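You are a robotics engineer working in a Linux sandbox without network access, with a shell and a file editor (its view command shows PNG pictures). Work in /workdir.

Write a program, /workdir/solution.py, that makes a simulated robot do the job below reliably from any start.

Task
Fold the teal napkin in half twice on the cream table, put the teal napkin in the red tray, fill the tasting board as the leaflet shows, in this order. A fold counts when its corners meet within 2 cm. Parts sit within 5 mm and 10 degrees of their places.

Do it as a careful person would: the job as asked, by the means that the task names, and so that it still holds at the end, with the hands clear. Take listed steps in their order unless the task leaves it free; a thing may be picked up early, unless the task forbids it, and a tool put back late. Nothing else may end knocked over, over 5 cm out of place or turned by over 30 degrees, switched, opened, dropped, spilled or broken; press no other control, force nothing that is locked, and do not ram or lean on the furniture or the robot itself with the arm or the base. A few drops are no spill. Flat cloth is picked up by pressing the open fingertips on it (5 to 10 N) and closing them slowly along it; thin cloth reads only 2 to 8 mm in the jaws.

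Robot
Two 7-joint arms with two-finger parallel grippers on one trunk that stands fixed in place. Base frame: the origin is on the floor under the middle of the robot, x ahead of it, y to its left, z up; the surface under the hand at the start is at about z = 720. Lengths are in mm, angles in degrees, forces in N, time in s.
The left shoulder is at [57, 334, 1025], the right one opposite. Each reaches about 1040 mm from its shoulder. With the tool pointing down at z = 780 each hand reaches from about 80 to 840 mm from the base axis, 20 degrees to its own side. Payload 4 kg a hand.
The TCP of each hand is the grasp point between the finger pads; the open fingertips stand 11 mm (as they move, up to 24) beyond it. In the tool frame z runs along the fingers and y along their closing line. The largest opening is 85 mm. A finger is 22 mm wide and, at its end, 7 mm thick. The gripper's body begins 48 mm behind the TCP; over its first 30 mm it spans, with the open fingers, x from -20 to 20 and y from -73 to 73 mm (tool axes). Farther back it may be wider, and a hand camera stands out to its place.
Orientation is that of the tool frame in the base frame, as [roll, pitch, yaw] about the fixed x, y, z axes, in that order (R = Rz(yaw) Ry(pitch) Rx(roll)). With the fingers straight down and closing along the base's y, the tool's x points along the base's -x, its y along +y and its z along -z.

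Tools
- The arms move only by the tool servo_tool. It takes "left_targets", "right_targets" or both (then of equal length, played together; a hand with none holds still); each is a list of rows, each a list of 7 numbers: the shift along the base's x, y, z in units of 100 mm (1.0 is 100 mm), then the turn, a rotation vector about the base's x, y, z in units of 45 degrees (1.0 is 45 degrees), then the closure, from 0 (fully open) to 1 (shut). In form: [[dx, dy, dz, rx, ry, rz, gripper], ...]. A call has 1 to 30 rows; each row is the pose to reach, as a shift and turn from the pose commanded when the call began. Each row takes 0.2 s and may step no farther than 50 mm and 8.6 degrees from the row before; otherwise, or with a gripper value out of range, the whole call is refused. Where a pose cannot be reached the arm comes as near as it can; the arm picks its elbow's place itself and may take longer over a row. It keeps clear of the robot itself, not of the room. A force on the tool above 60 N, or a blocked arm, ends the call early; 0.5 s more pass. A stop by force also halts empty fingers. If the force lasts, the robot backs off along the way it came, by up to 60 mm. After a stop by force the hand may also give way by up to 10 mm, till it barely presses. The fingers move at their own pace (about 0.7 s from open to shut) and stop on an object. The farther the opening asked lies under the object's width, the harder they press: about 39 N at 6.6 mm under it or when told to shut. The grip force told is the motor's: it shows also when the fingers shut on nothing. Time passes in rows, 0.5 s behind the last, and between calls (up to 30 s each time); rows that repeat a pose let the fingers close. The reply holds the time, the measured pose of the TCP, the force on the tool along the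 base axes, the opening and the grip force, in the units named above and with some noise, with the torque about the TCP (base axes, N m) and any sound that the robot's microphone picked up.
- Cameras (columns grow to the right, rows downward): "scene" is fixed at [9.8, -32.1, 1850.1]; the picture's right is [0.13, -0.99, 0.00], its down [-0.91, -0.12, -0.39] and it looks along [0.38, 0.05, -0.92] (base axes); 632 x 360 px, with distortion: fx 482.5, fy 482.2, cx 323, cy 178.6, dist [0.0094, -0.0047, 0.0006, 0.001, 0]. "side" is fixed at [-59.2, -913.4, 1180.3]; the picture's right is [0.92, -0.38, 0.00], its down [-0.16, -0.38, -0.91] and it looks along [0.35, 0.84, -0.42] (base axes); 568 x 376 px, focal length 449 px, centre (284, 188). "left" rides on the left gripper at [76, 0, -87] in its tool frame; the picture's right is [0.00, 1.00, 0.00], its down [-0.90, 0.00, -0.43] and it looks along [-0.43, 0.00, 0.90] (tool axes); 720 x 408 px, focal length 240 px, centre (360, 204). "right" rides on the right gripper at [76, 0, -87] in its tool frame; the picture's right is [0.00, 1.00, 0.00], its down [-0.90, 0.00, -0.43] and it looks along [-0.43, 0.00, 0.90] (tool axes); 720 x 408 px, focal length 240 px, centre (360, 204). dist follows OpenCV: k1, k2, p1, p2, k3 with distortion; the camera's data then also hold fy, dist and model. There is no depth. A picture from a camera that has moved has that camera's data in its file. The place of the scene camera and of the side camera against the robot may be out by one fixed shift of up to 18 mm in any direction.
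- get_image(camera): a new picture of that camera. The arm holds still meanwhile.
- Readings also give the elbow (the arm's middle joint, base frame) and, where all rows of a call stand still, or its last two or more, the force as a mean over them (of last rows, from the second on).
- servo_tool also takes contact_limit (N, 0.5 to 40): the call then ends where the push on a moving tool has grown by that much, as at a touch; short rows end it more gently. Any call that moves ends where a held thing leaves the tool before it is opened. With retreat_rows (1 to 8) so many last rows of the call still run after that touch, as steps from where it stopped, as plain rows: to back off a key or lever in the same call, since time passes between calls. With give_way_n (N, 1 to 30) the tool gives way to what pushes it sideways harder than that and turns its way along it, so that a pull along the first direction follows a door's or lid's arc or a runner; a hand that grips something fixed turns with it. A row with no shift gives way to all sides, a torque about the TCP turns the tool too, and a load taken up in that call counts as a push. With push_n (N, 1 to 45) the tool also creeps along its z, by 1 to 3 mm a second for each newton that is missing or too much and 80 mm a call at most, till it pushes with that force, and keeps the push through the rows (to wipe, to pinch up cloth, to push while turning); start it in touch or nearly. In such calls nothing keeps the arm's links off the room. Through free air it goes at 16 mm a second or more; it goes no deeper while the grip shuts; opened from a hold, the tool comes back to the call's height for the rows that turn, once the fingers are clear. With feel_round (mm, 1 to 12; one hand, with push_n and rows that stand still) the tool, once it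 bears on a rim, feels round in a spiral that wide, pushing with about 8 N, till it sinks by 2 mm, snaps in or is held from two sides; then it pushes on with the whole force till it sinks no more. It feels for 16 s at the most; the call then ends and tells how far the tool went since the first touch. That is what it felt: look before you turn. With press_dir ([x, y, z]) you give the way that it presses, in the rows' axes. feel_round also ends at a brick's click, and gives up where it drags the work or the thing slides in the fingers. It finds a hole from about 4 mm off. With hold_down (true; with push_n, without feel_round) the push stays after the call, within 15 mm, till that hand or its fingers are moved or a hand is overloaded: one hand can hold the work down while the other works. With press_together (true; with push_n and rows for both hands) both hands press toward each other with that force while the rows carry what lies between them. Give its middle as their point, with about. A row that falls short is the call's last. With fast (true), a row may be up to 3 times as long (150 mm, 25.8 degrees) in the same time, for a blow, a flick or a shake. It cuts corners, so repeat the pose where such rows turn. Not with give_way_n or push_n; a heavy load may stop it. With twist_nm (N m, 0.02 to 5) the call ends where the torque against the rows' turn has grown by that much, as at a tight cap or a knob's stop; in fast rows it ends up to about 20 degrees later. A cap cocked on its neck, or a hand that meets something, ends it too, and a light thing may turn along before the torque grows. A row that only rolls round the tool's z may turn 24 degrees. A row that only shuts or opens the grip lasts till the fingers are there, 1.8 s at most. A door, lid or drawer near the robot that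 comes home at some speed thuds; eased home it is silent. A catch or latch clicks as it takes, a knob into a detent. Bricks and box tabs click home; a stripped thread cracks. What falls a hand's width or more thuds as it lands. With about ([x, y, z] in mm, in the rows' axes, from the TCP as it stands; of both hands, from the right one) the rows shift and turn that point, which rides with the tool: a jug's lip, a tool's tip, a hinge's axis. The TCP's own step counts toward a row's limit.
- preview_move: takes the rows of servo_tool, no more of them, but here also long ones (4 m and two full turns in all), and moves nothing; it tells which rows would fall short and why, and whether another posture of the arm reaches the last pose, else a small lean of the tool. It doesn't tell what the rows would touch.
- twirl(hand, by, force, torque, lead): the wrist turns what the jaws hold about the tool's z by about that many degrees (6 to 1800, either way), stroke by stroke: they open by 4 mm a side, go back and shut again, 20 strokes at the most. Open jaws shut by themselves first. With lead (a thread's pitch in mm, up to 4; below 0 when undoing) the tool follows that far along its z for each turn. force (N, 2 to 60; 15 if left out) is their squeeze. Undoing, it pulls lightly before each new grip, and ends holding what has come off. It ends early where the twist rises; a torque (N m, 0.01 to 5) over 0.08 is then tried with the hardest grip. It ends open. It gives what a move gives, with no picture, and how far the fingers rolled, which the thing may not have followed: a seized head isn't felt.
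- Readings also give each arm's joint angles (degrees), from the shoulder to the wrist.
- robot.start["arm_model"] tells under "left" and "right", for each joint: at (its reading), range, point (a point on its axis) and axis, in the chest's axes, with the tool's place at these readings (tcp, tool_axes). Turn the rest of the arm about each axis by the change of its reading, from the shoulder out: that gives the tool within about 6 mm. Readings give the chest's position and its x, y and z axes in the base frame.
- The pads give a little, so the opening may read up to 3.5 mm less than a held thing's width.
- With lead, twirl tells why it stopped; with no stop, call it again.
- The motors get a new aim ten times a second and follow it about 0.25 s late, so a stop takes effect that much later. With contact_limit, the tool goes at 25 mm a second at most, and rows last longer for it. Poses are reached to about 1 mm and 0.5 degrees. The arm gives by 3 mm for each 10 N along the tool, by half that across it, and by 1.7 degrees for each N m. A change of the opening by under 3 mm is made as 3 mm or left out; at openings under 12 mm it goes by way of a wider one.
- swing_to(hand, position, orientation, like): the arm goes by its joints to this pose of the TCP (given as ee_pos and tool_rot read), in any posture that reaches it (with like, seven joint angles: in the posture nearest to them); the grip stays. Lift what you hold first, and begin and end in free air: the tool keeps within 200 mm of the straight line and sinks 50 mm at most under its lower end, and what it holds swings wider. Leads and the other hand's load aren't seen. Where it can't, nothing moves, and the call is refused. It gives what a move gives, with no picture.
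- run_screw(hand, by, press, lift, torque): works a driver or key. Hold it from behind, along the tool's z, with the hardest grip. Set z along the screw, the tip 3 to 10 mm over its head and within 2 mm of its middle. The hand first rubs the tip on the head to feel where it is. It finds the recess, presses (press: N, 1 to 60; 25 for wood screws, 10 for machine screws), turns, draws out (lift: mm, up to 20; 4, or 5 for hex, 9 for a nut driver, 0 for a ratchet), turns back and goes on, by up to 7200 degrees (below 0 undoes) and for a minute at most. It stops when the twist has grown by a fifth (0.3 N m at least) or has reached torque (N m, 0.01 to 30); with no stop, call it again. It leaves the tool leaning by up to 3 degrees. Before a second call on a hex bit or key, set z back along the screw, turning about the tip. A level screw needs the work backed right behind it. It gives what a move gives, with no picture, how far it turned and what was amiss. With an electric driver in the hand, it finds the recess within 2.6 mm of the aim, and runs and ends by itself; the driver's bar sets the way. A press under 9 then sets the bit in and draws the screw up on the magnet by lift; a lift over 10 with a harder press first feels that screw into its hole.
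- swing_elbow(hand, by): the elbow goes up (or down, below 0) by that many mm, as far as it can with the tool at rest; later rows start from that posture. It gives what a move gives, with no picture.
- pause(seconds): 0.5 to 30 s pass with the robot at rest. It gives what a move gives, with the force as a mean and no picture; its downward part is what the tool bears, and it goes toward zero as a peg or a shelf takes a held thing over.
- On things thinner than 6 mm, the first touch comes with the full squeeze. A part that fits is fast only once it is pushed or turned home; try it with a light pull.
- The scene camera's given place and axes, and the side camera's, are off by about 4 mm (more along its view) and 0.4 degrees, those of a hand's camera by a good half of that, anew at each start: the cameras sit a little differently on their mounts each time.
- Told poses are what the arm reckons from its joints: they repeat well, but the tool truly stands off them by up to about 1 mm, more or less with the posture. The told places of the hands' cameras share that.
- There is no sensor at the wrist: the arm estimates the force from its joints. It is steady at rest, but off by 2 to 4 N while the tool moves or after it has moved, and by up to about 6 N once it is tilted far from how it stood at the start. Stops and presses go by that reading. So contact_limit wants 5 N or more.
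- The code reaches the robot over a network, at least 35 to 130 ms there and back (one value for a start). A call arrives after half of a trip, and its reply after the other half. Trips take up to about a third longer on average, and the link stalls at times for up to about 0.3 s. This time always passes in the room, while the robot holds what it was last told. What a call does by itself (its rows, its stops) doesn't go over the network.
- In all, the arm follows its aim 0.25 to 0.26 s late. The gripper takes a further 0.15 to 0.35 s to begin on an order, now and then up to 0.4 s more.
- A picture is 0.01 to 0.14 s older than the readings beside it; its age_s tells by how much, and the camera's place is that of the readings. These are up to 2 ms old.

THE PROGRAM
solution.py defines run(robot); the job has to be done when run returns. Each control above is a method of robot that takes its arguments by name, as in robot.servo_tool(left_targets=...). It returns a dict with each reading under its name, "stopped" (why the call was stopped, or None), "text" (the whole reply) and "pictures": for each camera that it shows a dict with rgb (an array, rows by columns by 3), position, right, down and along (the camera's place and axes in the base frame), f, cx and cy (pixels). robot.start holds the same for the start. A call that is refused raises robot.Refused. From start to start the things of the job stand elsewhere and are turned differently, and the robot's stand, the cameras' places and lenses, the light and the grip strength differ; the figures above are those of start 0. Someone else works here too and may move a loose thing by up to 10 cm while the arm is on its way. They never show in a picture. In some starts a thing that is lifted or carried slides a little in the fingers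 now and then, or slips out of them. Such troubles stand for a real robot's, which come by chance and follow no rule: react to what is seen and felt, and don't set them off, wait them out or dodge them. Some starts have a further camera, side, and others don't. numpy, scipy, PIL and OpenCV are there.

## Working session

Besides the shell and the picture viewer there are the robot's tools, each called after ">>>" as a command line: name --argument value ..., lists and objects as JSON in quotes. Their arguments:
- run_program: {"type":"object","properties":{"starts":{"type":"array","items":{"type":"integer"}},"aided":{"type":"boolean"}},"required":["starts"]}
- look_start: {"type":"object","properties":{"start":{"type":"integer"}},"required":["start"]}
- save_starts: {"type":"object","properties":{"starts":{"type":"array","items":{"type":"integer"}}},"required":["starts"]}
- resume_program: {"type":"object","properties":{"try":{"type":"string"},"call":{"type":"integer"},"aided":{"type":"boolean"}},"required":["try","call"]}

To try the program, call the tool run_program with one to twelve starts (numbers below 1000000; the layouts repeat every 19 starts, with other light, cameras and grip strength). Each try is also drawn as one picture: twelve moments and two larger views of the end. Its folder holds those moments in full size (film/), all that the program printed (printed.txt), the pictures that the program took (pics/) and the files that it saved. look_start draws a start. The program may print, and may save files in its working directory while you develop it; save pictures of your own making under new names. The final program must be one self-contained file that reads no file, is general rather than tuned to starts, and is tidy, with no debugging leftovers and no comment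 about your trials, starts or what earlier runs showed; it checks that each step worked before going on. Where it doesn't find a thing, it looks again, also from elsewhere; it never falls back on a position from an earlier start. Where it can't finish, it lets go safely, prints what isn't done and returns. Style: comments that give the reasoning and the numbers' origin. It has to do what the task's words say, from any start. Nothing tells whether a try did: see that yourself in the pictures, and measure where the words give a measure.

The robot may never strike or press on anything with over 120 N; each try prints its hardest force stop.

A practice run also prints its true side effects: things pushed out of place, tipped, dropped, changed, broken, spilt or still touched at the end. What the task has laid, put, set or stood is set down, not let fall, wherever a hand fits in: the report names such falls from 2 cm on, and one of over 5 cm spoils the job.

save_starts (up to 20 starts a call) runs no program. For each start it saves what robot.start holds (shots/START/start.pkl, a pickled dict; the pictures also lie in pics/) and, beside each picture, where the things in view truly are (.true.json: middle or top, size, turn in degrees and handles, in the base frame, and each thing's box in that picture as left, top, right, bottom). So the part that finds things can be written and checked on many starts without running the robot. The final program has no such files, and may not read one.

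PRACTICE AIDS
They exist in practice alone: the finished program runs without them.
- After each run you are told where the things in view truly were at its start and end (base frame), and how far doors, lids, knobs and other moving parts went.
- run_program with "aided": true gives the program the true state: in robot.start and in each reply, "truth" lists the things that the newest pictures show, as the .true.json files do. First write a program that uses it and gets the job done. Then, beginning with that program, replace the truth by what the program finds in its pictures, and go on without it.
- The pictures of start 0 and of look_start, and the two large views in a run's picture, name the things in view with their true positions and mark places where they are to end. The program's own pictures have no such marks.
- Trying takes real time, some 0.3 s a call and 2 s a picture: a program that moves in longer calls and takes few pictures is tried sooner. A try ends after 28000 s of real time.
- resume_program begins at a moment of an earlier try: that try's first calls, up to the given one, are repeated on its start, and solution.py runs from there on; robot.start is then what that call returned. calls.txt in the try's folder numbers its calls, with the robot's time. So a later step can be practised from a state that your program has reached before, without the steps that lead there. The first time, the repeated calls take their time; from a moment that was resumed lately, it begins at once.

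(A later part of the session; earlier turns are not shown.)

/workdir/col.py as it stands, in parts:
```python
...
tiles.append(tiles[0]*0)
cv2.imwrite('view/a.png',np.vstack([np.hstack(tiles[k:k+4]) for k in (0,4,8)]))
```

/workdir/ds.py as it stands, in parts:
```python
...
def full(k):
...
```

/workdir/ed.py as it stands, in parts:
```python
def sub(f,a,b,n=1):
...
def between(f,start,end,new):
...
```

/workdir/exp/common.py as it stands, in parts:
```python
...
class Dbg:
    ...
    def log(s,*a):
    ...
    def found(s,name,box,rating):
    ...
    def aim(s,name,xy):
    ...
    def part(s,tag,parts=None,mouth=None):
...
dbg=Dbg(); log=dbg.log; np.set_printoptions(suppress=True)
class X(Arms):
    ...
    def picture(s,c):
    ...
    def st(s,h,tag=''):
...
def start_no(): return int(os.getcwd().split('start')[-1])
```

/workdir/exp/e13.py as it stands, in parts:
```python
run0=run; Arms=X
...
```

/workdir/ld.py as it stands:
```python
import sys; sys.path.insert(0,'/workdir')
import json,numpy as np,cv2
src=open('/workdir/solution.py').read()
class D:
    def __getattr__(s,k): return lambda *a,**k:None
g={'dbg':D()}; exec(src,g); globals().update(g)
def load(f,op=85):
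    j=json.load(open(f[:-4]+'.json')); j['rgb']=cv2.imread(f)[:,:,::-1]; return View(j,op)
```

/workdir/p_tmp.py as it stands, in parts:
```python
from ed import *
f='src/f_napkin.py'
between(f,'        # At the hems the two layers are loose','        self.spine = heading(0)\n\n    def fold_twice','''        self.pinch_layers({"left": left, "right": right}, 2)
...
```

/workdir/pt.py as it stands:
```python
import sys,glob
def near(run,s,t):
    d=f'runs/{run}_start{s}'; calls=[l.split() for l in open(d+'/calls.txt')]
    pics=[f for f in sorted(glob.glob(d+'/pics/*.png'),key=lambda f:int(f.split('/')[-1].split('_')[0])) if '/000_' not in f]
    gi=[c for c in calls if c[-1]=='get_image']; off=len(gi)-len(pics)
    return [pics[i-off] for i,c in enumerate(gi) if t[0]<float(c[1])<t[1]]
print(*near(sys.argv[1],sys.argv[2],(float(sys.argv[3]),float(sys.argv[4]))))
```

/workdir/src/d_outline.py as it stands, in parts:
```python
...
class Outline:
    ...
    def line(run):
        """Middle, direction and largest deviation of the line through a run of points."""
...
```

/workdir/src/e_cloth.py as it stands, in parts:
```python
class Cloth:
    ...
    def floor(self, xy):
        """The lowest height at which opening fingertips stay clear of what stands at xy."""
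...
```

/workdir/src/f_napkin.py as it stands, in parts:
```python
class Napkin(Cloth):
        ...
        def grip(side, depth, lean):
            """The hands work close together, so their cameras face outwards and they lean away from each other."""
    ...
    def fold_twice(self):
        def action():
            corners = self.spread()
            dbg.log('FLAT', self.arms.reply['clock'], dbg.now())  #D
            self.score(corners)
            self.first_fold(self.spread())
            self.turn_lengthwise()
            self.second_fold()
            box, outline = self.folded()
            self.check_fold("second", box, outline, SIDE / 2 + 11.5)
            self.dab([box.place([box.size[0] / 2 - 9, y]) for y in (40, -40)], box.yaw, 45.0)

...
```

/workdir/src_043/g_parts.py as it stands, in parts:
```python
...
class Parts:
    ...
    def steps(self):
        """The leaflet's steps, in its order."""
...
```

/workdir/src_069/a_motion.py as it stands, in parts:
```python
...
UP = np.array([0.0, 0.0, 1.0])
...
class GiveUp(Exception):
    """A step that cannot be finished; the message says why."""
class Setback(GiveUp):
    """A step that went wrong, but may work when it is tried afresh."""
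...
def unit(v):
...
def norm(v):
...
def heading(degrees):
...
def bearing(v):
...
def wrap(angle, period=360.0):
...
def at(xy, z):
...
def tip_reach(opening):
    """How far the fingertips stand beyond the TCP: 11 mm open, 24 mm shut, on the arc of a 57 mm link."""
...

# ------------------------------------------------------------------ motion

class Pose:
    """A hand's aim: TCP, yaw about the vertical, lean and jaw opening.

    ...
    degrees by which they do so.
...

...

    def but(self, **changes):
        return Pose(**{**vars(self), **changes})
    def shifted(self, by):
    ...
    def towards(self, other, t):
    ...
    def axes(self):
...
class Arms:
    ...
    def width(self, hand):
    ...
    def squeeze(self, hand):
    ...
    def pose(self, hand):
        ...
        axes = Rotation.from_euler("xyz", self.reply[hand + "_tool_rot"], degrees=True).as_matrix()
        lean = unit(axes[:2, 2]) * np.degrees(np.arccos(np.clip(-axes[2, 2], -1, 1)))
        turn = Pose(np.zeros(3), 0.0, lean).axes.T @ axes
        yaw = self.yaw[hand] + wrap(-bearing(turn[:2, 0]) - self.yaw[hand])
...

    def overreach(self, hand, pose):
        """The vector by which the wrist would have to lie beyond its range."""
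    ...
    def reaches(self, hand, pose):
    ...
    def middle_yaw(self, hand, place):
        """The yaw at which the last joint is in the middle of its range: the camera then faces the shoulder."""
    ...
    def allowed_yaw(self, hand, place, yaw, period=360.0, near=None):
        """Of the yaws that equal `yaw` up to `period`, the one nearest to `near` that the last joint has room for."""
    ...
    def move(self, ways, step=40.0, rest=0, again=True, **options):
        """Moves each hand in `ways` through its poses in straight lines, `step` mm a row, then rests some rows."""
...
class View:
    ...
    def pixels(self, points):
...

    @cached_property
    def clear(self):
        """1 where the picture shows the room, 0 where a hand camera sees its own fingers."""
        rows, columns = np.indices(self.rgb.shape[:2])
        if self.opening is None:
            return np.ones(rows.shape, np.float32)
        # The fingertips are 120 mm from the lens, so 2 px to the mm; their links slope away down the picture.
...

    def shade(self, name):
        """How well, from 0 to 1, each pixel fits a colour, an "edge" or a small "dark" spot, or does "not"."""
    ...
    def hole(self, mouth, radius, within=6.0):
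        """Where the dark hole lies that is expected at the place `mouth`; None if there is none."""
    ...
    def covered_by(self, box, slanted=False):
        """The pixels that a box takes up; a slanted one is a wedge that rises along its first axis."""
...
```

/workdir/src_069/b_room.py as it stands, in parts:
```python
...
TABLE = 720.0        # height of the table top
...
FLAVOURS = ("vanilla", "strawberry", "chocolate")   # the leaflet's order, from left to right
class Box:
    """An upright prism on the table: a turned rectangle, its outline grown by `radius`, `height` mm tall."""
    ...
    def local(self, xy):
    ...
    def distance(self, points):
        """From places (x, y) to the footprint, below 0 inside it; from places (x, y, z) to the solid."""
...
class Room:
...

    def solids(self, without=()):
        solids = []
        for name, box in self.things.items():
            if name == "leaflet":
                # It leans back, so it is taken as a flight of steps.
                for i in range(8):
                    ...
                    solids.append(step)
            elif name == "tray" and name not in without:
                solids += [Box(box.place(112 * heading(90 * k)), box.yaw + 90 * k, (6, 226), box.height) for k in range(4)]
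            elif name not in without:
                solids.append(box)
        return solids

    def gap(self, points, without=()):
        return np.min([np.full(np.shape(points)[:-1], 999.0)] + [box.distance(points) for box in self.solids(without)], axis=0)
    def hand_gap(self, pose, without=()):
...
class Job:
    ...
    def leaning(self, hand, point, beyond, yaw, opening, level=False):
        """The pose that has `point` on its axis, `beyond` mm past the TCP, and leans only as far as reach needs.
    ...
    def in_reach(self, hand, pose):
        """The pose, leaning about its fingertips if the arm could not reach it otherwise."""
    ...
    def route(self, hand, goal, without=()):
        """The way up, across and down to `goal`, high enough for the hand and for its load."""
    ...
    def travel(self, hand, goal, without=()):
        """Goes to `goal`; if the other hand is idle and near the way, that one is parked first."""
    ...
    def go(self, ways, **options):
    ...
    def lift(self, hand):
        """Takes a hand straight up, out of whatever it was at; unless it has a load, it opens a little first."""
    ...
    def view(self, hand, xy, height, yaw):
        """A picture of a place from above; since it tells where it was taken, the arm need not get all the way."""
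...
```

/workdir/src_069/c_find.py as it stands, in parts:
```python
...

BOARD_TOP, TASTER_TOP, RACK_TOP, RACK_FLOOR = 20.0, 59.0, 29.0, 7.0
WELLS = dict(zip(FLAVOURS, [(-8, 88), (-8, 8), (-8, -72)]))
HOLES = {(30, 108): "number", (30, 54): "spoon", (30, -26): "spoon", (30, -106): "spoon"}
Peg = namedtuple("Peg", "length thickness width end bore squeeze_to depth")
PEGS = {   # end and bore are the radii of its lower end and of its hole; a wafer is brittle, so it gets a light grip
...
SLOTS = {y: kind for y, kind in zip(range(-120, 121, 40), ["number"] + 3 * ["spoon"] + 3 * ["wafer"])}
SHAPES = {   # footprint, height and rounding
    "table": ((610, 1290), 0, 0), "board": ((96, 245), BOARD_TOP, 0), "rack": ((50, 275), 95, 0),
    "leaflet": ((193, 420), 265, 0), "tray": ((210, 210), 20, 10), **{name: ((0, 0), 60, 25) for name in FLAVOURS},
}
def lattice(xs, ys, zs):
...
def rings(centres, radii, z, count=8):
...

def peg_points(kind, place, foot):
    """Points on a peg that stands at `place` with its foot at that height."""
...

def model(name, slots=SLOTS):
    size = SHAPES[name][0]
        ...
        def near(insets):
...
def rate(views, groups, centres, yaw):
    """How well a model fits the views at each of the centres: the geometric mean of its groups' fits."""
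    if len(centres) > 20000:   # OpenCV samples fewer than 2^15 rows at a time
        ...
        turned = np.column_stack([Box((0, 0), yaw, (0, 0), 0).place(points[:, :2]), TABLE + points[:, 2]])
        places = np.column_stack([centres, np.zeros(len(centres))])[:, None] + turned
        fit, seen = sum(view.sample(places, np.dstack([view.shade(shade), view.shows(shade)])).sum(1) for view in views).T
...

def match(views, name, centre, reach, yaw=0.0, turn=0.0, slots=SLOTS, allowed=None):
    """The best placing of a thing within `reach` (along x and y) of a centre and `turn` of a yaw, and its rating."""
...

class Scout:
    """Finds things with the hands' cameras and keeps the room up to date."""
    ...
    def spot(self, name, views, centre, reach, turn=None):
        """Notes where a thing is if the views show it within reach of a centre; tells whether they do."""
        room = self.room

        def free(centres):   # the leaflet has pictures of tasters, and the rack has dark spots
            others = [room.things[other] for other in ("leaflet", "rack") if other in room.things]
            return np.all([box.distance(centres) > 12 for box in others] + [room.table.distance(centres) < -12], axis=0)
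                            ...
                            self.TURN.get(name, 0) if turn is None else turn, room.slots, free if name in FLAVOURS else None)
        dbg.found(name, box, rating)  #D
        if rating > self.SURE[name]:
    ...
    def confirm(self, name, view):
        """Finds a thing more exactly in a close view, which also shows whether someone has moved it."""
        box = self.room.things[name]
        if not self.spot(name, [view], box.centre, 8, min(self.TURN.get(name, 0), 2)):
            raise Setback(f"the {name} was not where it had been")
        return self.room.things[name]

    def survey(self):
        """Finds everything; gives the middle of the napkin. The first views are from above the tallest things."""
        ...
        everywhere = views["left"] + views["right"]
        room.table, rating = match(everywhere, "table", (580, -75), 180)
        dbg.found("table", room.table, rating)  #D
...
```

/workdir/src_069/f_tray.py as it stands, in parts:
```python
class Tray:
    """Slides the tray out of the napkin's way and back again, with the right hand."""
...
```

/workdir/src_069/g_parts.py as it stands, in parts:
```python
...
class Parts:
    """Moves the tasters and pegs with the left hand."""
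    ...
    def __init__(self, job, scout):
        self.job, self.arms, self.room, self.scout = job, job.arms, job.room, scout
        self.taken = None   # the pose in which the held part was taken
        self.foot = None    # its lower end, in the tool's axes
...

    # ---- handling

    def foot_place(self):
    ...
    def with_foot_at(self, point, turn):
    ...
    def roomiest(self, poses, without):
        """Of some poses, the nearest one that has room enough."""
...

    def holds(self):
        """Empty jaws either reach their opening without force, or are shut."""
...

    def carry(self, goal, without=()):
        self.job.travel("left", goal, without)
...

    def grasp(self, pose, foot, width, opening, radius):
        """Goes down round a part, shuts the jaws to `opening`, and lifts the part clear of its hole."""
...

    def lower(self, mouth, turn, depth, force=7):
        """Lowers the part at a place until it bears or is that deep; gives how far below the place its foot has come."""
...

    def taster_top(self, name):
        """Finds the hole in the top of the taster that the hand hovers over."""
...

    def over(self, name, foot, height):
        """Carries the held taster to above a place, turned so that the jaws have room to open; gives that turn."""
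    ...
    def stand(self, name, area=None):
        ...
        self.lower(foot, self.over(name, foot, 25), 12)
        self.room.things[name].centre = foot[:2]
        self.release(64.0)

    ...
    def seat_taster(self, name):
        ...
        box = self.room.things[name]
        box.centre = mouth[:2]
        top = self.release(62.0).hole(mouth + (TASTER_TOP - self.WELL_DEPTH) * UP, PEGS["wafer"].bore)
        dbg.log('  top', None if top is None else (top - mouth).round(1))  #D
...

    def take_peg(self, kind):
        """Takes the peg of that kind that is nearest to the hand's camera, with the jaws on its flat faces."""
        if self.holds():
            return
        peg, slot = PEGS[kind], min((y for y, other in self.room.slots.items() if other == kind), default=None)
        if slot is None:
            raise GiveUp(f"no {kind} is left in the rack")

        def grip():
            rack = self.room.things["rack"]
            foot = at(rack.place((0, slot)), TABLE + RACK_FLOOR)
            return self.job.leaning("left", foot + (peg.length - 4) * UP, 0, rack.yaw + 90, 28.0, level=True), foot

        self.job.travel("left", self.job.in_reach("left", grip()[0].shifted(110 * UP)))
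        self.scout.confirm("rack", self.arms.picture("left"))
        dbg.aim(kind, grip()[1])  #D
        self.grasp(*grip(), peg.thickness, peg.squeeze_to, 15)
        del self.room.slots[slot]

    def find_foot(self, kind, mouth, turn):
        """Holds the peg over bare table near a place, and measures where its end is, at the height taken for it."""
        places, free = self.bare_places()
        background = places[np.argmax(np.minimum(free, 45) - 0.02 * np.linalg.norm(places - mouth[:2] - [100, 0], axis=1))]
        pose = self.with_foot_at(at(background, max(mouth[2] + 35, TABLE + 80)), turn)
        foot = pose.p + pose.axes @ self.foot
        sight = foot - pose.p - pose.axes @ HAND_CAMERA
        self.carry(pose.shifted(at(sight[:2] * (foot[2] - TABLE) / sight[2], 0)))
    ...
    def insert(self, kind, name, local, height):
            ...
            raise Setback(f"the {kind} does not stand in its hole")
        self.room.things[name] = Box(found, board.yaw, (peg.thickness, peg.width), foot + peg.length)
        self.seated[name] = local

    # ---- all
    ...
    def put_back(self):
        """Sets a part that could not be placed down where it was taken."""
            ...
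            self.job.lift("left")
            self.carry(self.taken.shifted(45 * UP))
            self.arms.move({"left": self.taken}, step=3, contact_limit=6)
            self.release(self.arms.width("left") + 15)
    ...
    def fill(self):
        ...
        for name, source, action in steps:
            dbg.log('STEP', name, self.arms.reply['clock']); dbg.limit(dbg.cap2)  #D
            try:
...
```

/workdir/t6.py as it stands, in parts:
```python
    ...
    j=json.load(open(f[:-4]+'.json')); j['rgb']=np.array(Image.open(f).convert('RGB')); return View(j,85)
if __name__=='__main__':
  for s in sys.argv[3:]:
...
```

```bash
cd /workdir; python3 - <<'E'
from ed import *
sub('src/f_napkin.py',"SIDE / 2 + 11.5","SIDE / 2 + 10.5")
f='src/a_motion.py'
sub(f,'''    def but(self, **changes):''','''    @classmethod
    def of(cls, p, axes, near_yaw, opening):
        """The pose with those tool axes, its yaw within half a turn of `near_yaw`."""
        lean = unit(axes[:2, 2]) * np.degrees(np.arccos(np.clip(-axes[2, 2], -1, 1)))
        turn = cls(p, 0.0, lean).axes.T @ axes
        return cls(p, near_yaw + wrap(-bearing(turn[:2, 0]) - near_yaw), lean, opening)

    def but(self, **changes):''')
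between(f,"        lean = unit(axes[:2, 2]) * np.degrees(np.arccos(np.clip(-axes[2, 2], -1, 1)))\n        turn = Pose(np.zeros(3)","    def overreach",'''        return Pose.of(self.reply[hand + "_ee_pos"], axes, self.yaw[hand], self.opening[hand])

''')
sub(f,'''class Pose:
''','''def rotation(source, target):
    """The matrix of the shortest turn that takes one direction to another."""
    axis = np.cross(source, target)
    return Rotation.from_rotvec(unit(axis) * np.arctan2(norm(axis), np.dot(source, target))).as_matrix()


# ------------------------------------------------------------------ motion

class Pose:
''')
sub(f,'''# ------------------------------------------------------------------ motion

def rotation''','''def rotation''')
sub(f,'''    def shade(self, name):''','''    @cached_property
    def yellow(self):
        """0.35 on a wafer and more on the number; at most 0.18 on the board's wood, 0 on the table."""
        return (self.tint @ np.array([-0.5, 1.5, -1], np.float32)) * (self.teal < 0.1)

    def shade(self, name):''')
f='src/b_room.py'
sub(f,'''    def solids(self, without=()):
        solids = []
''','''    def rack_pegs(self):
        rack = self.things["rack"]
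        return [(kind, peg_box(kind, rack.place((0, y)), rack.yaw, RACK_FLOOR)) for y, kind in self.slots.items()]

    def solids(self, without=()):
        """The things as boxes. A hand that works at the rack leaves its box out, and gets its block and pegs instead."""
        solids = []
''')
sub(f,'''            elif name not in without:
                solids.append(box)
''','''            elif name not in without:
                solids.append(box)
            elif name == "rack":
                solids += [Box(box.centre, box.yaw, box.size, RACK_TOP)] + [peg for _, peg in self.rack_pegs()]
''')
sub(f,'''    def gap(self, points, without=()):''','''    def floor(self, places):
        """How high above the table a taster would stand at each place: on the board, or in one of its wells."""
        board = self.things["board"]
        well = np.min([np.linalg.norm(board.local(places) - local, axis=-1) for local in WELLS.values()], axis=0)
        return BOARD_TOP * (board.distance(places) < 0) - WELL_DEPTH * (well < 10)

    def gap(self, points, without=()):''')
f='src/c_find.py'
sub(f,"BOARD_TOP, TASTER_TOP, RACK_TOP, RACK_FLOOR = 20.0, 59.0, 29.0, 7.0","BOARD_TOP, WELL_DEPTH, TASTER_TOP, RACK_TOP, RACK_FLOOR = 20.0, 14.0, 59.0, 29.0, 7.0")
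between(f,"Peg = namedtuple","SLOTS =",'''# A peg has a round stem and a head of some thickness and width; end and bore are the radii of its lower end and of its
# hole. A wafer is brittle, so it gets a light grip.
Peg = namedtuple("Peg", "length stem thickness width end bore squeeze_to depth")
PEGS = {"number": Peg(88, 9, 9, 28, 3.2, 5.0, 2.0, 14.0), "spoon": Peg(88, 6, 3, 18, 0.0, 3.9, 0.0, 14.0),
        "wafer": Peg(70, 10, 10, 10, 3.2, 5.5, 7.0, 23.0)}
''')
sub(f,'''def peg_points(kind''','''def peg_box(kind, place, yaw, foot):
    return Box(place, yaw, (PEGS[kind].thickness, PEGS[kind].width), foot + PEGS[kind].length)


def peg_points(kind''')
sub(f,'''    """How well a model fits the views at each of the centres: the geometric mean of its groups' fits."""''','''    """How well a model fits the views at each centre (x, y and maybe a height): the geometric mean of its groups' fits."""''')
sub(f,"np.zeros(len(centres))])[:, None] + turned","np.zeros(len(centres))])[:, None, :3] + turned")
between(f,"def match(views","class Scout",'''def match(views, room, name, centre, reach, yaw=0.0, turn=0.0):
    """The best placing of a thing within `reach` (along x and y) of a centre and `turn` of a yaw, and its rating."""
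    groups, (size, height, radius) = model(name, room.slots), SHAPES[name]
    step, reach = (12.0 if name in ("board", "tray") else 4.0), np.ones(2) * reach
    swing = np.degrees(step / max(norm(size) / 2, 1))
    while True:
        xs, ys = (step * np.arange(-n, n + 1) for n in np.ceil(reach / step))
        centres, allowed = at(centre, 0) + lattice(xs, ys, [0]), 1
        if name in FLAVOURS:   # the leaflet has pictures of tasters, and the rack has dark spots
            places = centres[:, :2]
            allowed = np.min([room.things["leaflet"].distance(places), room.things["rack"].distance(places), -room.table.distance(places)], axis=0) > 12
            centres[:, 2] = room.floor(places)
        yaws = yaw + swing * np.arange(-np.ceil(turn / swing), np.ceil(turn / swing) + 1)
        ratings = np.array([rate(views, groups, centres, angle) for angle in yaws]) * allowed
        i, j = np.unravel_index(np.argmax(ratings), ratings.shape)
        centre, yaw = centres[j], yaws[i]
        if step < 0.6:
            return Box(centre, yaw, size, centre[2] + height, radius), float(ratings[i, j])
        reach, turn, step, swing = np.full(2, 1.3 * step), 1.3 * swing * (turn > 0), step / 3, swing / 3


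class Stray:
    """A dropped peg, in any position: a model of balls is fitted into the patches of its colour in several views."""

    def __init__(self, views, kind, others, place, reach):
        """`others` are the boxes of things that have that colour too."""
        self.kind, self.views, self.found = kind, views, False
        self.gaps = [self.outside(view, others) for view in views]
        across = np.arange(-reach, reach, 4.0)
        grid = np.stack(np.meshgrid(place[0] + across, place[1] + across, TABLE + np.arange(2, 110, 4.0), indexing="ij"), -1)
        votes = np.sum(self.misses(grid) < 1, axis=0)
        # Two views may agree by chance, but the third may be hidden; so two count, though little.
        weights = (votes == 3) + 0.05 * (votes == 2)
        labels = ndimage.label(ndimage.binary_dilation(weights > 0))[0]
        weights *= labels == np.argmax(np.bincount(labels.ravel(), weights.ravel()))
        if weights.sum() < 3:
            return
        cloud, weights = grid[weights > 0], weights[weights > 0]
        middle, way = np.average(cloud, axis=0, weights=weights), np.linalg.eigh(np.cov(cloud[:, :2].T, aweights=weights))[1][:, 1]
        starts = [Rotation.from_euler("yz", [tilt, bearing(way) + half], degrees=True) for tilt in (90, 55) for half in (0, 180)]
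        starts += [Rotation.from_euler("z", yaw, degrees=True) for yaw in (0, 60, 120)]
        self.misfit, self.middle, turn = min((self.fit(middle, start) for start in starts), key=lambda fit: fit[0])
        _, self.across, self.axis = turn.as_matrix().T   # along the head's width, and from the foot to the head
        self.found = self.misfit < 2.5

    def outside(self, view, others):
        """For each pixel, how many pixels it lies outside the peg's colour; below 0 inside it."""
        mask = ((view.teal if self.kind == "spoon" else view.yellow) > 0.22) & (view.clear > 0)
        for box in others:
            mask &= ~view.covered_by(box)
        mask &= ~ndimage.binary_dilation(ndimage.binary_opening(mask, iterations=18), iterations=25)   # no peg is that broad
        return ndimage.gaussian_filter(ndimage.distance_transform_edt(~mask) - ndimage.distance_transform_edt(mask) + mask - 0.5, 0.7)

    def misses(self, points):
        """By how many millimetres the points lie outside the colour, for each view."""
        return np.array([ndimage.map_coordinates(gap, np.moveaxis(view.pixels(points), -1, 0)[::-1], order=1, cval=99.0)
                         * ((points - view.position) @ view.axes[2]) / view.matrix[0, 0] for view, gap in zip(self.views, self.gaps)])

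    def fit(self, middle, start):
        """Fits the model from a first guess of its middle and turn; gives the misfit, the middle and the turn."""
        peg = PEGS[self.kind]
        stem = lattice([0], [0], np.linspace(-1, 1, 12) * (peg.length - peg.stem) / 2)
        head = lattice([0], np.array([-1, 1]) * (peg.width - peg.thickness) / 2, peg.length / 2 - np.array([7, 13, 19]))
        balls, radii = np.concatenate([stem, head]), np.repeat([peg.stem / 2, peg.thickness / 2], [len(stem), len(head)])

        def placed(change):
            return middle + change[:3], Rotation.from_rotvec(change[3:] / 40) * start

        def errors(change):
            centre, turn = placed(change)
            points = centre + turn.apply(balls)
            return np.maximum(np.append(self.misses(points) + radii + 0.5, TABLE + radii - points[:, 2]), 0)

        change = np.zeros(6)
        for scale in (10, 2):   # at last what misses by much counts as hidden
            change = optimize.least_squares(errors, change, loss="cauchy", f_scale=scale, max_nfev=25).x
        return (np.minimum(errors(change), 6)[:-len(balls)].mean(), *placed(change))

    def point(self, length):
        """The place on its axis that is so far from its foot."""
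        return self.middle + (length - PEGS[self.kind].length / 2) * self.axis


''')
between(f,"        room = self.room\n\n        def free(centres)","        dbg.found(name, box, rating)",'''        room = self.room
        box, rating = match(views, room, name, centre, reach, room.things[name].yaw if name in room.things else 0.0,
                            self.TURN.get(name, 0) if turn is None else turn)
''')
sub(f,'match(everywhere, "table"','match(everywhere, room, "table"')
sub(f,"def model(name, slots=SLOTS):","def model(name, slots=()):")
sub(f,'''    def survey(self):''','''    def stray(self, kind, place, placed):
        """Finds a peg that was dropped near a place; `placed` lists the kinds and boxes of those that are in the board."""
        room, height = self.room, 290
        others = [Box(box.centre, box.yaw, box.size + 12, box.height + 5) for other, box in room.rack_pegs() + placed
                  if (other == "spoon") == (kind == "spoon")] + [room.things["tray"]]
        for attempt in range(5):
            views = [self.job.view("left", place + height * np.array(aside), height, 180) for aside in ((0.1, 0.42), (0.1, -0.42), (-0.24, 0))]
            stray = Stray(views, kind, others + room.leaflet_steps(), place, 0.55 * height)
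            dbg.stray(stray, height)  #D
            if not stray.found:
                height = 440 + 30 * attempt
            elif height < 300 and norm(stray.middle[:2] - place) < 70:
                return stray
            else:
                place, height = stray.middle[:2], 290
        raise GiveUp(f"the dropped {kind} is not to be seen")

    def survey(self):''')
f='src/b_room.py'
between(f,"                # It leans back, so it is taken","            elif name == \"tray\"",'''                solids += self.leaflet_steps()
''')
sub(f,'''    def solids(self, without=()):''','''    def leaflet_steps(self):
        """The leaflet leans back, so it is taken as a flight of steps."""
        box = self.things["leaflet"]
        return [Box(box.place([box.size[0] * i / 16, 0]), box.yaw, box.size * [1 - i / 8, 1], box.height * (i + 1) / 8) for i in range(8)]

    def solids(self, without=()):''')
E
grep -n "slanted" src/*.py; grep -n "WELL_DEPTH" src/*.py | cut -c1-140
```

```text
src/a_motion.py:379:    def covered_by(self, box, slanted=False):
src/a_motion.py:380:        """The pixels that a box takes up; a slanted one is a wedge that rises along its first axis."""
src/a_motion.py:382:        points = [at(p, TABLE) for p in foot] + [at(p, TABLE + box.height) for p in (foot[1:3] if slanted else foot)]
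src/d_outline.py:37:            seen &= ~view.covered_by(room.things["rack"]) & ~view.covered_by(room.things["leaflet"], slanted=True)
src/b_room.py:99:        return BOARD_TOP * (board.distance(places) < 0) - WELL_DEPTH * (well < 10)
src/c_find.py:7:BOARD_TOP, WELL_DEPTH, TASTER_TOP, RACK_TOP, RACK_FLOOR = 20.0, 14.0, 59.0, 29.0, 7.0
src/g_parts.py:9:    WELL_DEPTH = 14.0
src/g_parts.py:172:        depth = self.lower(mouth, turn, self.WELL_DEPTH + 10)
src/g_parts.py:181:        top = self.release(62.0).hole(mouth + (TASTER_TOP - self.WELL_DEPTH) * UP, PEGS["wafer"].bore)
src/g_parts.py:185:        box.height, self.seated[name] = box.height + BOARD_TOP - self.WELL_DEPTH, WELLS[name]
src/g_parts.py:284:            self.insert("wafer", "wafer in " + flavour, WELLS[flavour], BOARD_TOP - self.WELL_DEPTH + TASTER_TOP)
```

```bash
cd /workdir; python3 - <<'E'
from ed import *
f='src/g_parts.py'
sub(f,"    WELL_DEPTH = 14.0\n","")
sub(f,"self.WELL_DEPTH","WELL_DEPTH",0)
between(f,"        self.taken = None   # the pose","    # ---- handling",'''        self.origin = None  # the pose in which the held part was taken
        self.taken = None   # a pose in which it is upright
        self.foot = None    # its lower end, in the tool's axes
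        self.left_at = None   # where a part last left the fingers
        self.slot = None    # the rack's slot of a peg that has been taken, until that peg is in the board
        self.seated = {}    # what is in the board, with its place in the board's axes

''')
between(f,"    def holds(self):","    def carry(self",'''    def unload(self):
        if self.job.loads.pop("left", None):
            self.left_at = self.foot_place()[:2]

    def holds(self):
        """Empty jaws either reach their opening without force, or are shut."""
        if self.arms.squeeze("left") < 1.2 or self.arms.width("left") < 1.5:
            self.unload()
        return "left" in self.job.loads

''')
between(f,"    def grasp(self","    def lower(self",'''    def grasp(self, pose, foot, width, opening, radius, lying=False):
        """Goes down round a part, shuts the jaws to `opening`, and lifts the part clear of its hole.

        Round a part that is lying, the fingertips go down until they touch what it lies on.
        """
        self.job.go({"left": pose.shifted(32 * UP)}, step=30)
        if lying:
            self.arms.move({"left": pose}, step=4, contact_limit=5)
            pose = self.arms.pose("left")
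        else:
            self.job.go({"left": pose}, step=5, contact_limit=10)
        self.job.go({"left": pose.but(opening=opening)}, rest=3)
        self.origin = self.taken = self.arms.pose("left")
        self.foot = self.taken.axes.T @ (foot - self.taken.p) * [1, 0, 1]   # the jaws have centred it
        dbg.part('gripped', self)  #D
        if self.arms.width("left") < width + 3:
            self.job.loads["left"] = (norm(self.foot), radius)
        if not self.holds():
            raise Setback("the fingers missed the part")
        self.job.go({"left": self.taken.shifted(28 * UP)}, step=10)

    def release(self, opening, away=UP):
        """Lets go, draws back, and gives the picture from there."""
        now = self.arms.pose("left").but(opening=opening)
        self.unload()
        self.arms.move({"left": now}, rest=3)
        self.arms.move({"left": [now.shifted(15 * away), now.shifted(55 * away)]}, step=16)
        dbg.part('released')  #D
        return self.arms.picture("left")

''')
between(f,"    def taster_top(self","    def over(self",'''    def taster_foot(self, name):
        """Finds the taster that the hand hovers over by the hole in its top."""
        view = self.arms.picture("left")
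        box = self.scout.confirm(name, view)
        top = view.hole(at(box.centre, TABLE + box.height), PEGS["wafer"].bore, 8)
        if top is None:
            raise Setback(f"the {name} taster's top is not to be seen")
        box.centre = top[:2]
        return top - TASTER_TOP * UP

    def take_taster(self, name):
        def grip(foot, yaw):
            return self.job.leaning("left", foot + self.TASTER_GRIP * UP, 0, yaw, 70.0, level=True)

        if self.holds():
            return
        box = self.room.things[name]
        foot = at(box.centre, TABLE + box.height - TASTER_TOP)
        pose = self.roomiest([grip(foot, yaw) for yaw in self.yaws(foot)], [name])
        self.job.travel("left", pose.shifted(85 * UP))
        foot = self.taster_foot(name)
        dbg.aim(name + ' taster', foot)  #D
        self.grasp(grip(foot, pose.yaw), foot, 49.5, 45.0, 28)

''')
sub('src/c_find.py',"((0, 0), 60, 25)","((0, 0), TASTER_TOP, 25)")
sub(f,"        self.room.things[name].centre = foot[:2]\n        self.release(64.0)","        box = self.room.things[name]\n        box.centre, box.height = foot[:2], TASTER_TOP\n        self.release(64.0)")
sub(f,'''        box.centre = mouth[:2]
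        top = self.release(62.0).hole(mouth + (TASTER_TOP - WELL_DEPTH) * UP, PEGS["wafer"].bore)''','''        box.centre, box.height = mouth[:2], BOARD_TOP - WELL_DEPTH + TASTER_TOP
        top = self.release(62.0).hole(at(mouth, TABLE + box.height), PEGS["wafer"].bore)''')
sub(f,"        box.height, self.seated[name] = box.height + BOARD_TOP - WELL_DEPTH, WELLS[name]","        self.seated[name] = WELLS[name]")
sub(f,"WELLS[flavour], BOARD_TOP - WELL_DEPTH + TASTER_TOP)","WELLS[flavour], self.room.things[flavour].height)")
between(f,"    def take_peg(self","    def find_foot(self",'''    def take_peg(self, kind):
        """Takes the peg of that kind that is nearest to the hand's camera, with the jaws on its flat faces."""
        if self.holds():
            return
        if self.slot is not None:
            return self.retrieve(kind)
        peg, slot = PEGS[kind], min((y for y, other in self.room.slots.items() if other == kind), default=None)
        if slot is None:
            raise GiveUp(f"no {kind} is left in the rack")

        def grip():
            rack = self.room.things["rack"]
            foot = at(rack.place((0, slot)), TABLE + RACK_FLOOR)
            return self.job.leaning("left", foot + (peg.length - 4) * UP, 0, rack.yaw + 90, 28.0, level=True), foot

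        self.job.travel("left", self.job.in_reach("left", grip()[0].shifted(110 * UP)))
        self.scout.confirm("rack", self.arms.picture("left"))
        dbg.aim(kind, grip()[1])  #D
        try:
            self.grasp(*grip(), peg.thickness, peg.squeeze_to, 15)
        finally:
            if "left" in self.job.loads:
                self.slot = slot
                del self.room.slots[slot]

''')
sub(f,'''        self.room.things[name] = Box(found, board.yaw, (peg.thickness, peg.width), foot + peg.length)
        self.seated[name] = local
''','''        self.room.things[name], self.seated[name] = peg_box(kind, found, board.yaw, foot), local

    # ---- dropped pegs

    def retrieve(self, kind):
        """Gets a dropped peg back into the hand, held as if it came from the rack.

        One that is lying has to be turned by 90 degrees: it is taken with the hand leaning 45 degrees towards its foot,
        and stood in the rack with the hand leaning as far the other way. That needs room, so it may be laid out first.
        """
        placed = [(name.split()[0], self.room.things[name]) for name in self.seated if name not in FLAVOURS]
        try:
            for _ in range(5):
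                stray = self.scout.stray(kind, self.left_at, placed)
                if stray.axis[2] > 0.7:
                    return self.take_by_head(stray)
                slant = self.stem_grip(stray, 37, bearing(stray.axis), -45)
                on_table = max(stray.point(0)[2], stray.point(PEGS[kind].length)[2]) < TABLE + 14
                if (on_table and self.room.hand_gap(slant) > 12 and self.arms.reaches("left", slant)
                        and abs(slant.yaw - self.arms.middle_yaw("left", slant.p)) < 120):
                    self.stand_in_rack(stray, slant)
                else:
                    self.lay_out(stray)
            raise Setback(f"the dropped {kind} could not be stood up")
        except Setback:
            self.put_back()
            raise

    def aligned(self, axis, target):
        """The pose in which the peg that was taken lying along `axis` lies along `target` instead."""
        return Pose.of(self.origin.p, rotation(axis, target) @ self.origin.axes, self.origin.yaw, self.origin.opening)

    def take_by_head(self, stray):
        peg, head = PEGS[stray.kind], stray.point(PEGS[stray.kind].length - 4)
        axis = stray.axis if stray.axis[2] < 0.98 else UP   # a slight lean is not measured well enough to matter
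        lean = -unit(axis[:2]) * np.degrees(np.arccos(axis[2]))
        yaws = [yaw for yaw in self.yaws(head) if peg.width == peg.thickness or abs(wrap(yaw - bearing(stray.across), 180)) < 22]
        poses = [self.job.leaning("left", head, 0, yaw, 34.0, level=True) for yaw in yaws]
        pose = self.roomiest([pose.but(lean=pose.lean + lean) for pose in poses], ["rack"])
        self.job.travel("left", pose.shifted(60 * UP))
        dbg.aim(stray.kind, stray.middle)  #D
        self.grasp(pose, stray.point(0), peg.thickness, peg.squeeze_to, 15)
        self.taken = self.aligned(axis, UP)

    def stem_grip(self, stray, length, yaw, lean):
        """The pose with the fingertips round the stem, so far from its foot; it leans about the closing line."""
        point, opening = stray.point(length), PEGS[stray.kind].stem + 18
        pose = Pose(point + (11 * np.sin(np.radians(abs(lean))) - 7) * UP, self.arms.allowed_yaw("left", point, yaw), lean * heading(yaw), opening)
        return pose.shifted(-tip_reach(opening) * pose.axes[:, 2])

    def take_by_stem(self, stray, pose, foot):
        peg = PEGS[stray.kind]
        self.job.travel("left", pose.shifted(70 * UP), ["rack"])
        dbg.aim(stray.kind, stray.middle)  #D
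        self.grasp(pose, foot, peg.stem, max(peg.stem - peg.thickness + peg.squeeze_to - 3 * (peg.stem > peg.thickness), 0), 60, lying=True)

    def lay_out(self, stray):
        """Lays a peg on open table, with its foot pointing away from the arm."""
        def merit(pose):
            gripping = pose.shifted(6 * UP)   # it need only just reach round the stem
            room = min(self.room.hand_gap(gripping, ["rack", "board"]), 10) + 2 * min(self.room.hand_gap(gripping, ["rack"]), 0)
            strain = max(abs(pose.yaw - self.arms.middle_yaw("left", pose.p)) - 150, 0)
            return room - 0.15 * norm(pose.lean) - 0.03 * norm(pose.p - stray.middle) - strain - 50 * (not self.arms.reaches("left", pose))

        pose = max((self.stem_grip(stray, length, bearing(stray.axis) + half + skew, lean) for length in (10, 22, 34, 46)
                    for half in (0, 180) for skew in (0, -12, 12) for lean in range(-36, 37, 12)), key=merit)
        dbg.log('  lay_out merit %.1f' % merit(pose), pose.lean.round())  #D
        self.take_by_stem(stray, pose, stray.point(0))
        table, shoulder = self.room.table, self.arms.SHOULDER["left"][:2]
        places = table.place(lattice(np.arange(-240, 160, 20), np.arange(-100, 600, 20), [0])[:, :2])
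        free = np.minimum(self.room.gap(places), 40 - table.distance(places))
        place = places[np.argmax(np.minimum(free, 150) - 0.5 * np.abs(np.linalg.norm(places - shoulder, axis=1) - 580))]
        # The jaws have turned it square to their closing line. It is laid 35 degrees off the line from the shoulder,
        # since the last joint cannot point the camera along that line.
        level = heading(self.origin.yaw) * np.sign(heading(self.origin.yaw) @ stray.axis[:2])
        self.taken = self.aligned(at(level * norm(stray.axis[:2]), stray.axis[2]), at(level, 0))
        way = heading(bearing(place - shoulder) - 35)
        turn = self.arms.allowed_yaw("left", place, self.taken.yaw + bearing(-way) - bearing(level)) - self.taken.yaw
        foot = at(place + 40 * way, TABLE + 8)
        self.job.lift("left")
        self.carry(self.with_foot_at(foot + 25 * UP, turn))
        self.lower(foot, turn, 12, 5)
        self.release(30.0)
        self.left_at = place

    def stand_in_rack(self, stray, pose):
        peg = PEGS[stray.kind]
        view = self.job.view("left", self.room.things["rack"].place((0, self.slot)), 230, 90)
        rack = self.scout.confirm("rack", view)
        mouth = view.hole(at(rack.place((0, self.slot)), TABLE + RACK_TOP), peg.bore)
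        dbg.log('  slot', mouth)  #D
        if mouth is None:
            raise Setback("the rack's hole is not to be seen")
        self.take_by_stem(stray, pose, at(stray.point(0), TABLE + peg.stem / 2))
        self.taken = self.aligned(at(heading(self.origin.yaw), 0), UP)
        # The hand comes in slantwise from the rack's front, where its camera passes the other pegs.
        turns = [yaw - self.taken.yaw for yaw in self.yaws(mouth) if abs(wrap(yaw - rack.yaw)) < 62]
        turn = self.roomiest([self.with_foot_at(mouth - 16 * UP, turn) for turn in turns], ["rack"]).yaw - self.taken.yaw
        self.job.lift("left")
        self.carry(self.with_foot_at(mouth + 40 * UP, turn))
        # Only the corners of the pads hold it, so it would turn in them if it were rubbed about; it taps instead.
        for offset in rings([(0, 0)], [0], 0, 1).tolist() + rings([(0, 0)], [2.0, 3.8], 0, 6).tolist():
            if self.lower(mouth + offset, turn, 17, 5) > 9:
                self.release(24.0, -self.arms.pose("left").axes[:, 2])
                return
        self.job.lift("left")
        raise Setback(f"the {stray.kind} would not go into the rack")
''')
sub(f,"self.carry(self.taken.shifted(45 * UP))\n            self.arms.move({\"left\": self.taken}","self.carry(self.origin.shifted(45 * UP))\n            self.arms.move({\"left\": self.origin}")
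sub(f,'''            dbg.log('STEP', name''','''            self.slot = None
            dbg.log('STEP', name''')
sub(f,"max(peg.stem - peg.thickness + peg.squeeze_to - 3 * (peg.stem > peg.thickness), 0)","peg.squeeze_to")
E
cat >> exp/common.py <<'E'
def _stray(s,st,h):
    if not hasattr(st,'middle'): s.log(s.a.reply['clock'],'STRAY none',h); return
    out=[]
    t=s.near(st.kind,st.middle) if s.a.aided else None
    if t: out=['err',(st.middle-t['centre']).round(1),'true tilt',t['tilt'],'yaw',t['yaw']]
    s.log(s.a.reply['clock'],'#%d'%s.a.n,'STRAY',st.kind,h,'fit %.2f'%st.misfit,st.middle.round(),'tilt',round(np.degrees(np.arccos(st.axis[2]))),'head',round(bearing(st.axis)),'across',round(bearing(st.across)),*out)
Dbg.stray=_stray
E
cat > exp/e14.py <<'E'
def run(robot):
    k=start_no(); dbg.cap2=1100; dbg.V=dict(napkin=False,board=True); rng=np.random.default_rng(k)
    todo={'number in hole 1','wafer in '+FLAVOURS[k%3],'spoon in hole %d'%(2+k//3%3)}
    ins,ff,sv=Parts.insert,Parts.find_foot,Scout.survey
    def survey(s):
        o=sv(s); s.room.things['napkin']=Box(o.centre,0,(0,0),50,120); return o
    def insert(s,kind,name,*a): s.name=name; return ins(s,kind,name,*a)
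    def find_foot(s,kind,mouth,turn):
        ff(s,kind,mouth,turn)
        if s.name in todo:
            todo.remove(s.name); now=s.arms.pose('left'); goal=s.with_foot_at(mouth+35*UP,turn); t=rng.uniform(0.2,0.92)
            a,b,_=s.job.route('left',goal); p=a.towards(b,t); s.arms.move({'left':[a,a.towards(b,t/2),p.but(opening=30.)]},step=20,rest=3)
            log('DROP',kind,round(t,2),s.foot_place().round()); raise Setback('drop')
    Parts.insert,Parts.find_foot,Scout.survey=insert,find_foot,survey
    Tray.clear_away=lambda *a:None
    try: run0(robot)
    except Limit: log('LIMIT')
E
./build.sh common e14; cat > st1.py <<'E'
from ld import *
import time,subprocess
class R: pass
for s,t,kind,pl in ((3853,(659,675),'spoon',(440,230)),(3859,(789,805),'spoon',(520,150)),(3851,(722,740),'wafer',(470,160))):
    fs=[f for f in subprocess.check_output(f'python3 pt.py 068 {s} {t[0]} {t[1]}',shell=True,text=True).split() if 'left' in f][:3]
    vs=[load(f,85 if i<2 else 85) for i,f in enumerate(fs)]
    tr=json.load(open(fs[0][:-4]+'.json'))
    t0=time.time(); st=Stray(vs,kind,[Box((pl[0]+120,200),0,(70,330),100),Box((pl[0]+280,300),0,(193,500),265)] if s!=3859 else [Box((750,300),0,(193,500),265),Box((512,290),0,(30,120),100)],np.array(pl),160)
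    print(fs,time.time()-t0,st.found,st.misfit,st.middle,st.axis,st.across)
E
python3 st1.py
```

```text
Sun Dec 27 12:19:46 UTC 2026
['runs/068_start3853/pics/398_left.png', 'runs/068_start3853/pics/400_left.png', 'runs/068_start3853/pics/402_left.png'] 0.42383480072021484 True 1.6855489994896995 [429.23972652 245.73469603 726.14885388] [-0.73191632  0.68030306 -0.03855186] [-0.68135496 -0.73009172  0.05216799]
['runs/068_start3859/pics/466_left.png', 'runs/068_start3859/pics/468_left.png', 'runs/068_start3859/pics/470_left.png'] 0.5574519634246826 False 3.1990683109697673 [504.559169   165.57423215 751.30475652] [-0.75984816 -0.05522544 -0.64775067] [ 0.50941346 -0.66960995 -0.54048168]
['runs/068_start3851/pics/407_left.png', 'runs/068_start3851/pics/409_left.png', 'runs/068_start3851/pics/411_left.png'] 0.560499906539917 False 3.8767937160706003 [321.33379073 230.84596268 805.14352429] [ 0.07834707 -0.03056563  0.99645746] [-0.86264075  0.49893917  0.08313026]
```

```bash
cd /workdir; cat > st1.py <<'E'
from ld import *
import time,subprocess,re
def draw(st):
    ims=[]
    for v,g in zip(st.views,st.gaps):
        im=v.rgb[...,::-1].copy(); im[g<0]=(im[g<0]*0.4+np.array([255,0,255])*0.6).astype(np.uint8)
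        im=cv2.resize(im,None,fx=3,fy=3,interpolation=cv2.INTER_NEAREST)
        if hasattr(st,'middle'):
            a,b=((v.pixels(np.array([st.point(0),st.point(PEGS[st.kind].length)]))+0.5)*3).astype(int); cv2.line(im,tuple(a),tuple(b),(0,255,0),1); cv2.circle(im,tuple(b),5,(0,255,0),1)
            c=np.clip((a+b)//2,200,[1960,1024]); ims.append(im[c[1]-200:c[1]+200,c[0]-200:c[0]+200])
        else: ims.append(cv2.resize(im,(400,400)))
    return np.hstack(ims)
if __name__=='__main__':
  out=[]
  for s,t,kind,pl in ((3853,(659,675),'spoon',(440,230)),(3859,(789,805),'spoon',(520,150)),(3851,(722,740),'wafer',(470,160))):
    fs=[f for f in subprocess.check_output(f'python3 pt.py 068 {s} {t[0]} {t[1]}',shell=True,text=True).split() if 'left' in f][:3]
    vs=[load(f,85) for i,f in enumerate(fs)]
    L=open(f'runs/068_start{s}/log.txt').read(); L=L[:L.index(' LOST')]
    rel=[(int(a),int(b)) for a,b in re.findall(r'released true \[(\d+) +(\d+)',L[L.index('STEP'):])]
    rk=[float(x) for x in re.findall(r'found rack \S+ \[(\d+)\. +(\d+)',L)[-1]]
    oth=[Box(rk,0,(70,330),100),Box((rk[0]+190,300),0,(193,500),30)]+[Box(p,0,(22,34),100+15*(kind!='spoon')) for i,p in enumerate(rel) if (i>6)==(kind=='spoon') and i not in(1,2,3)]
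    t0=time.time(); st=Stray(vs,kind,oth,np.array(pl),160)
    print(time.time()-t0,st.found,st.misfit,st.middle,st.axis,st.across); out.append(draw(st))
  cv2.imwrite('view/a.png',np.vstack(out))
E
python3 st1.py
```

```text
0.39746713638305664 True 2.0188749315856103 [422.99946219 251.79659447 728.15545888] [-0.73772711  0.64331978 -0.2046909 ] [-0.6571397  -0.75376857 -0.00060802]
0.5465884208679199 True 1.6797660894926025 [495.4817238  165.51602388 744.96972947] [-0.84051945 -0.06509057 -0.53785711] [ 0.42504105 -0.69482813 -0.58013272]
0.5305871963500977 False 4.29081398617311 [464.41126639 157.9792455  766.39935536] [0.09701799 0.02365624 0.99500145] [-0.8625443   0.50080442  0.07219604]
```

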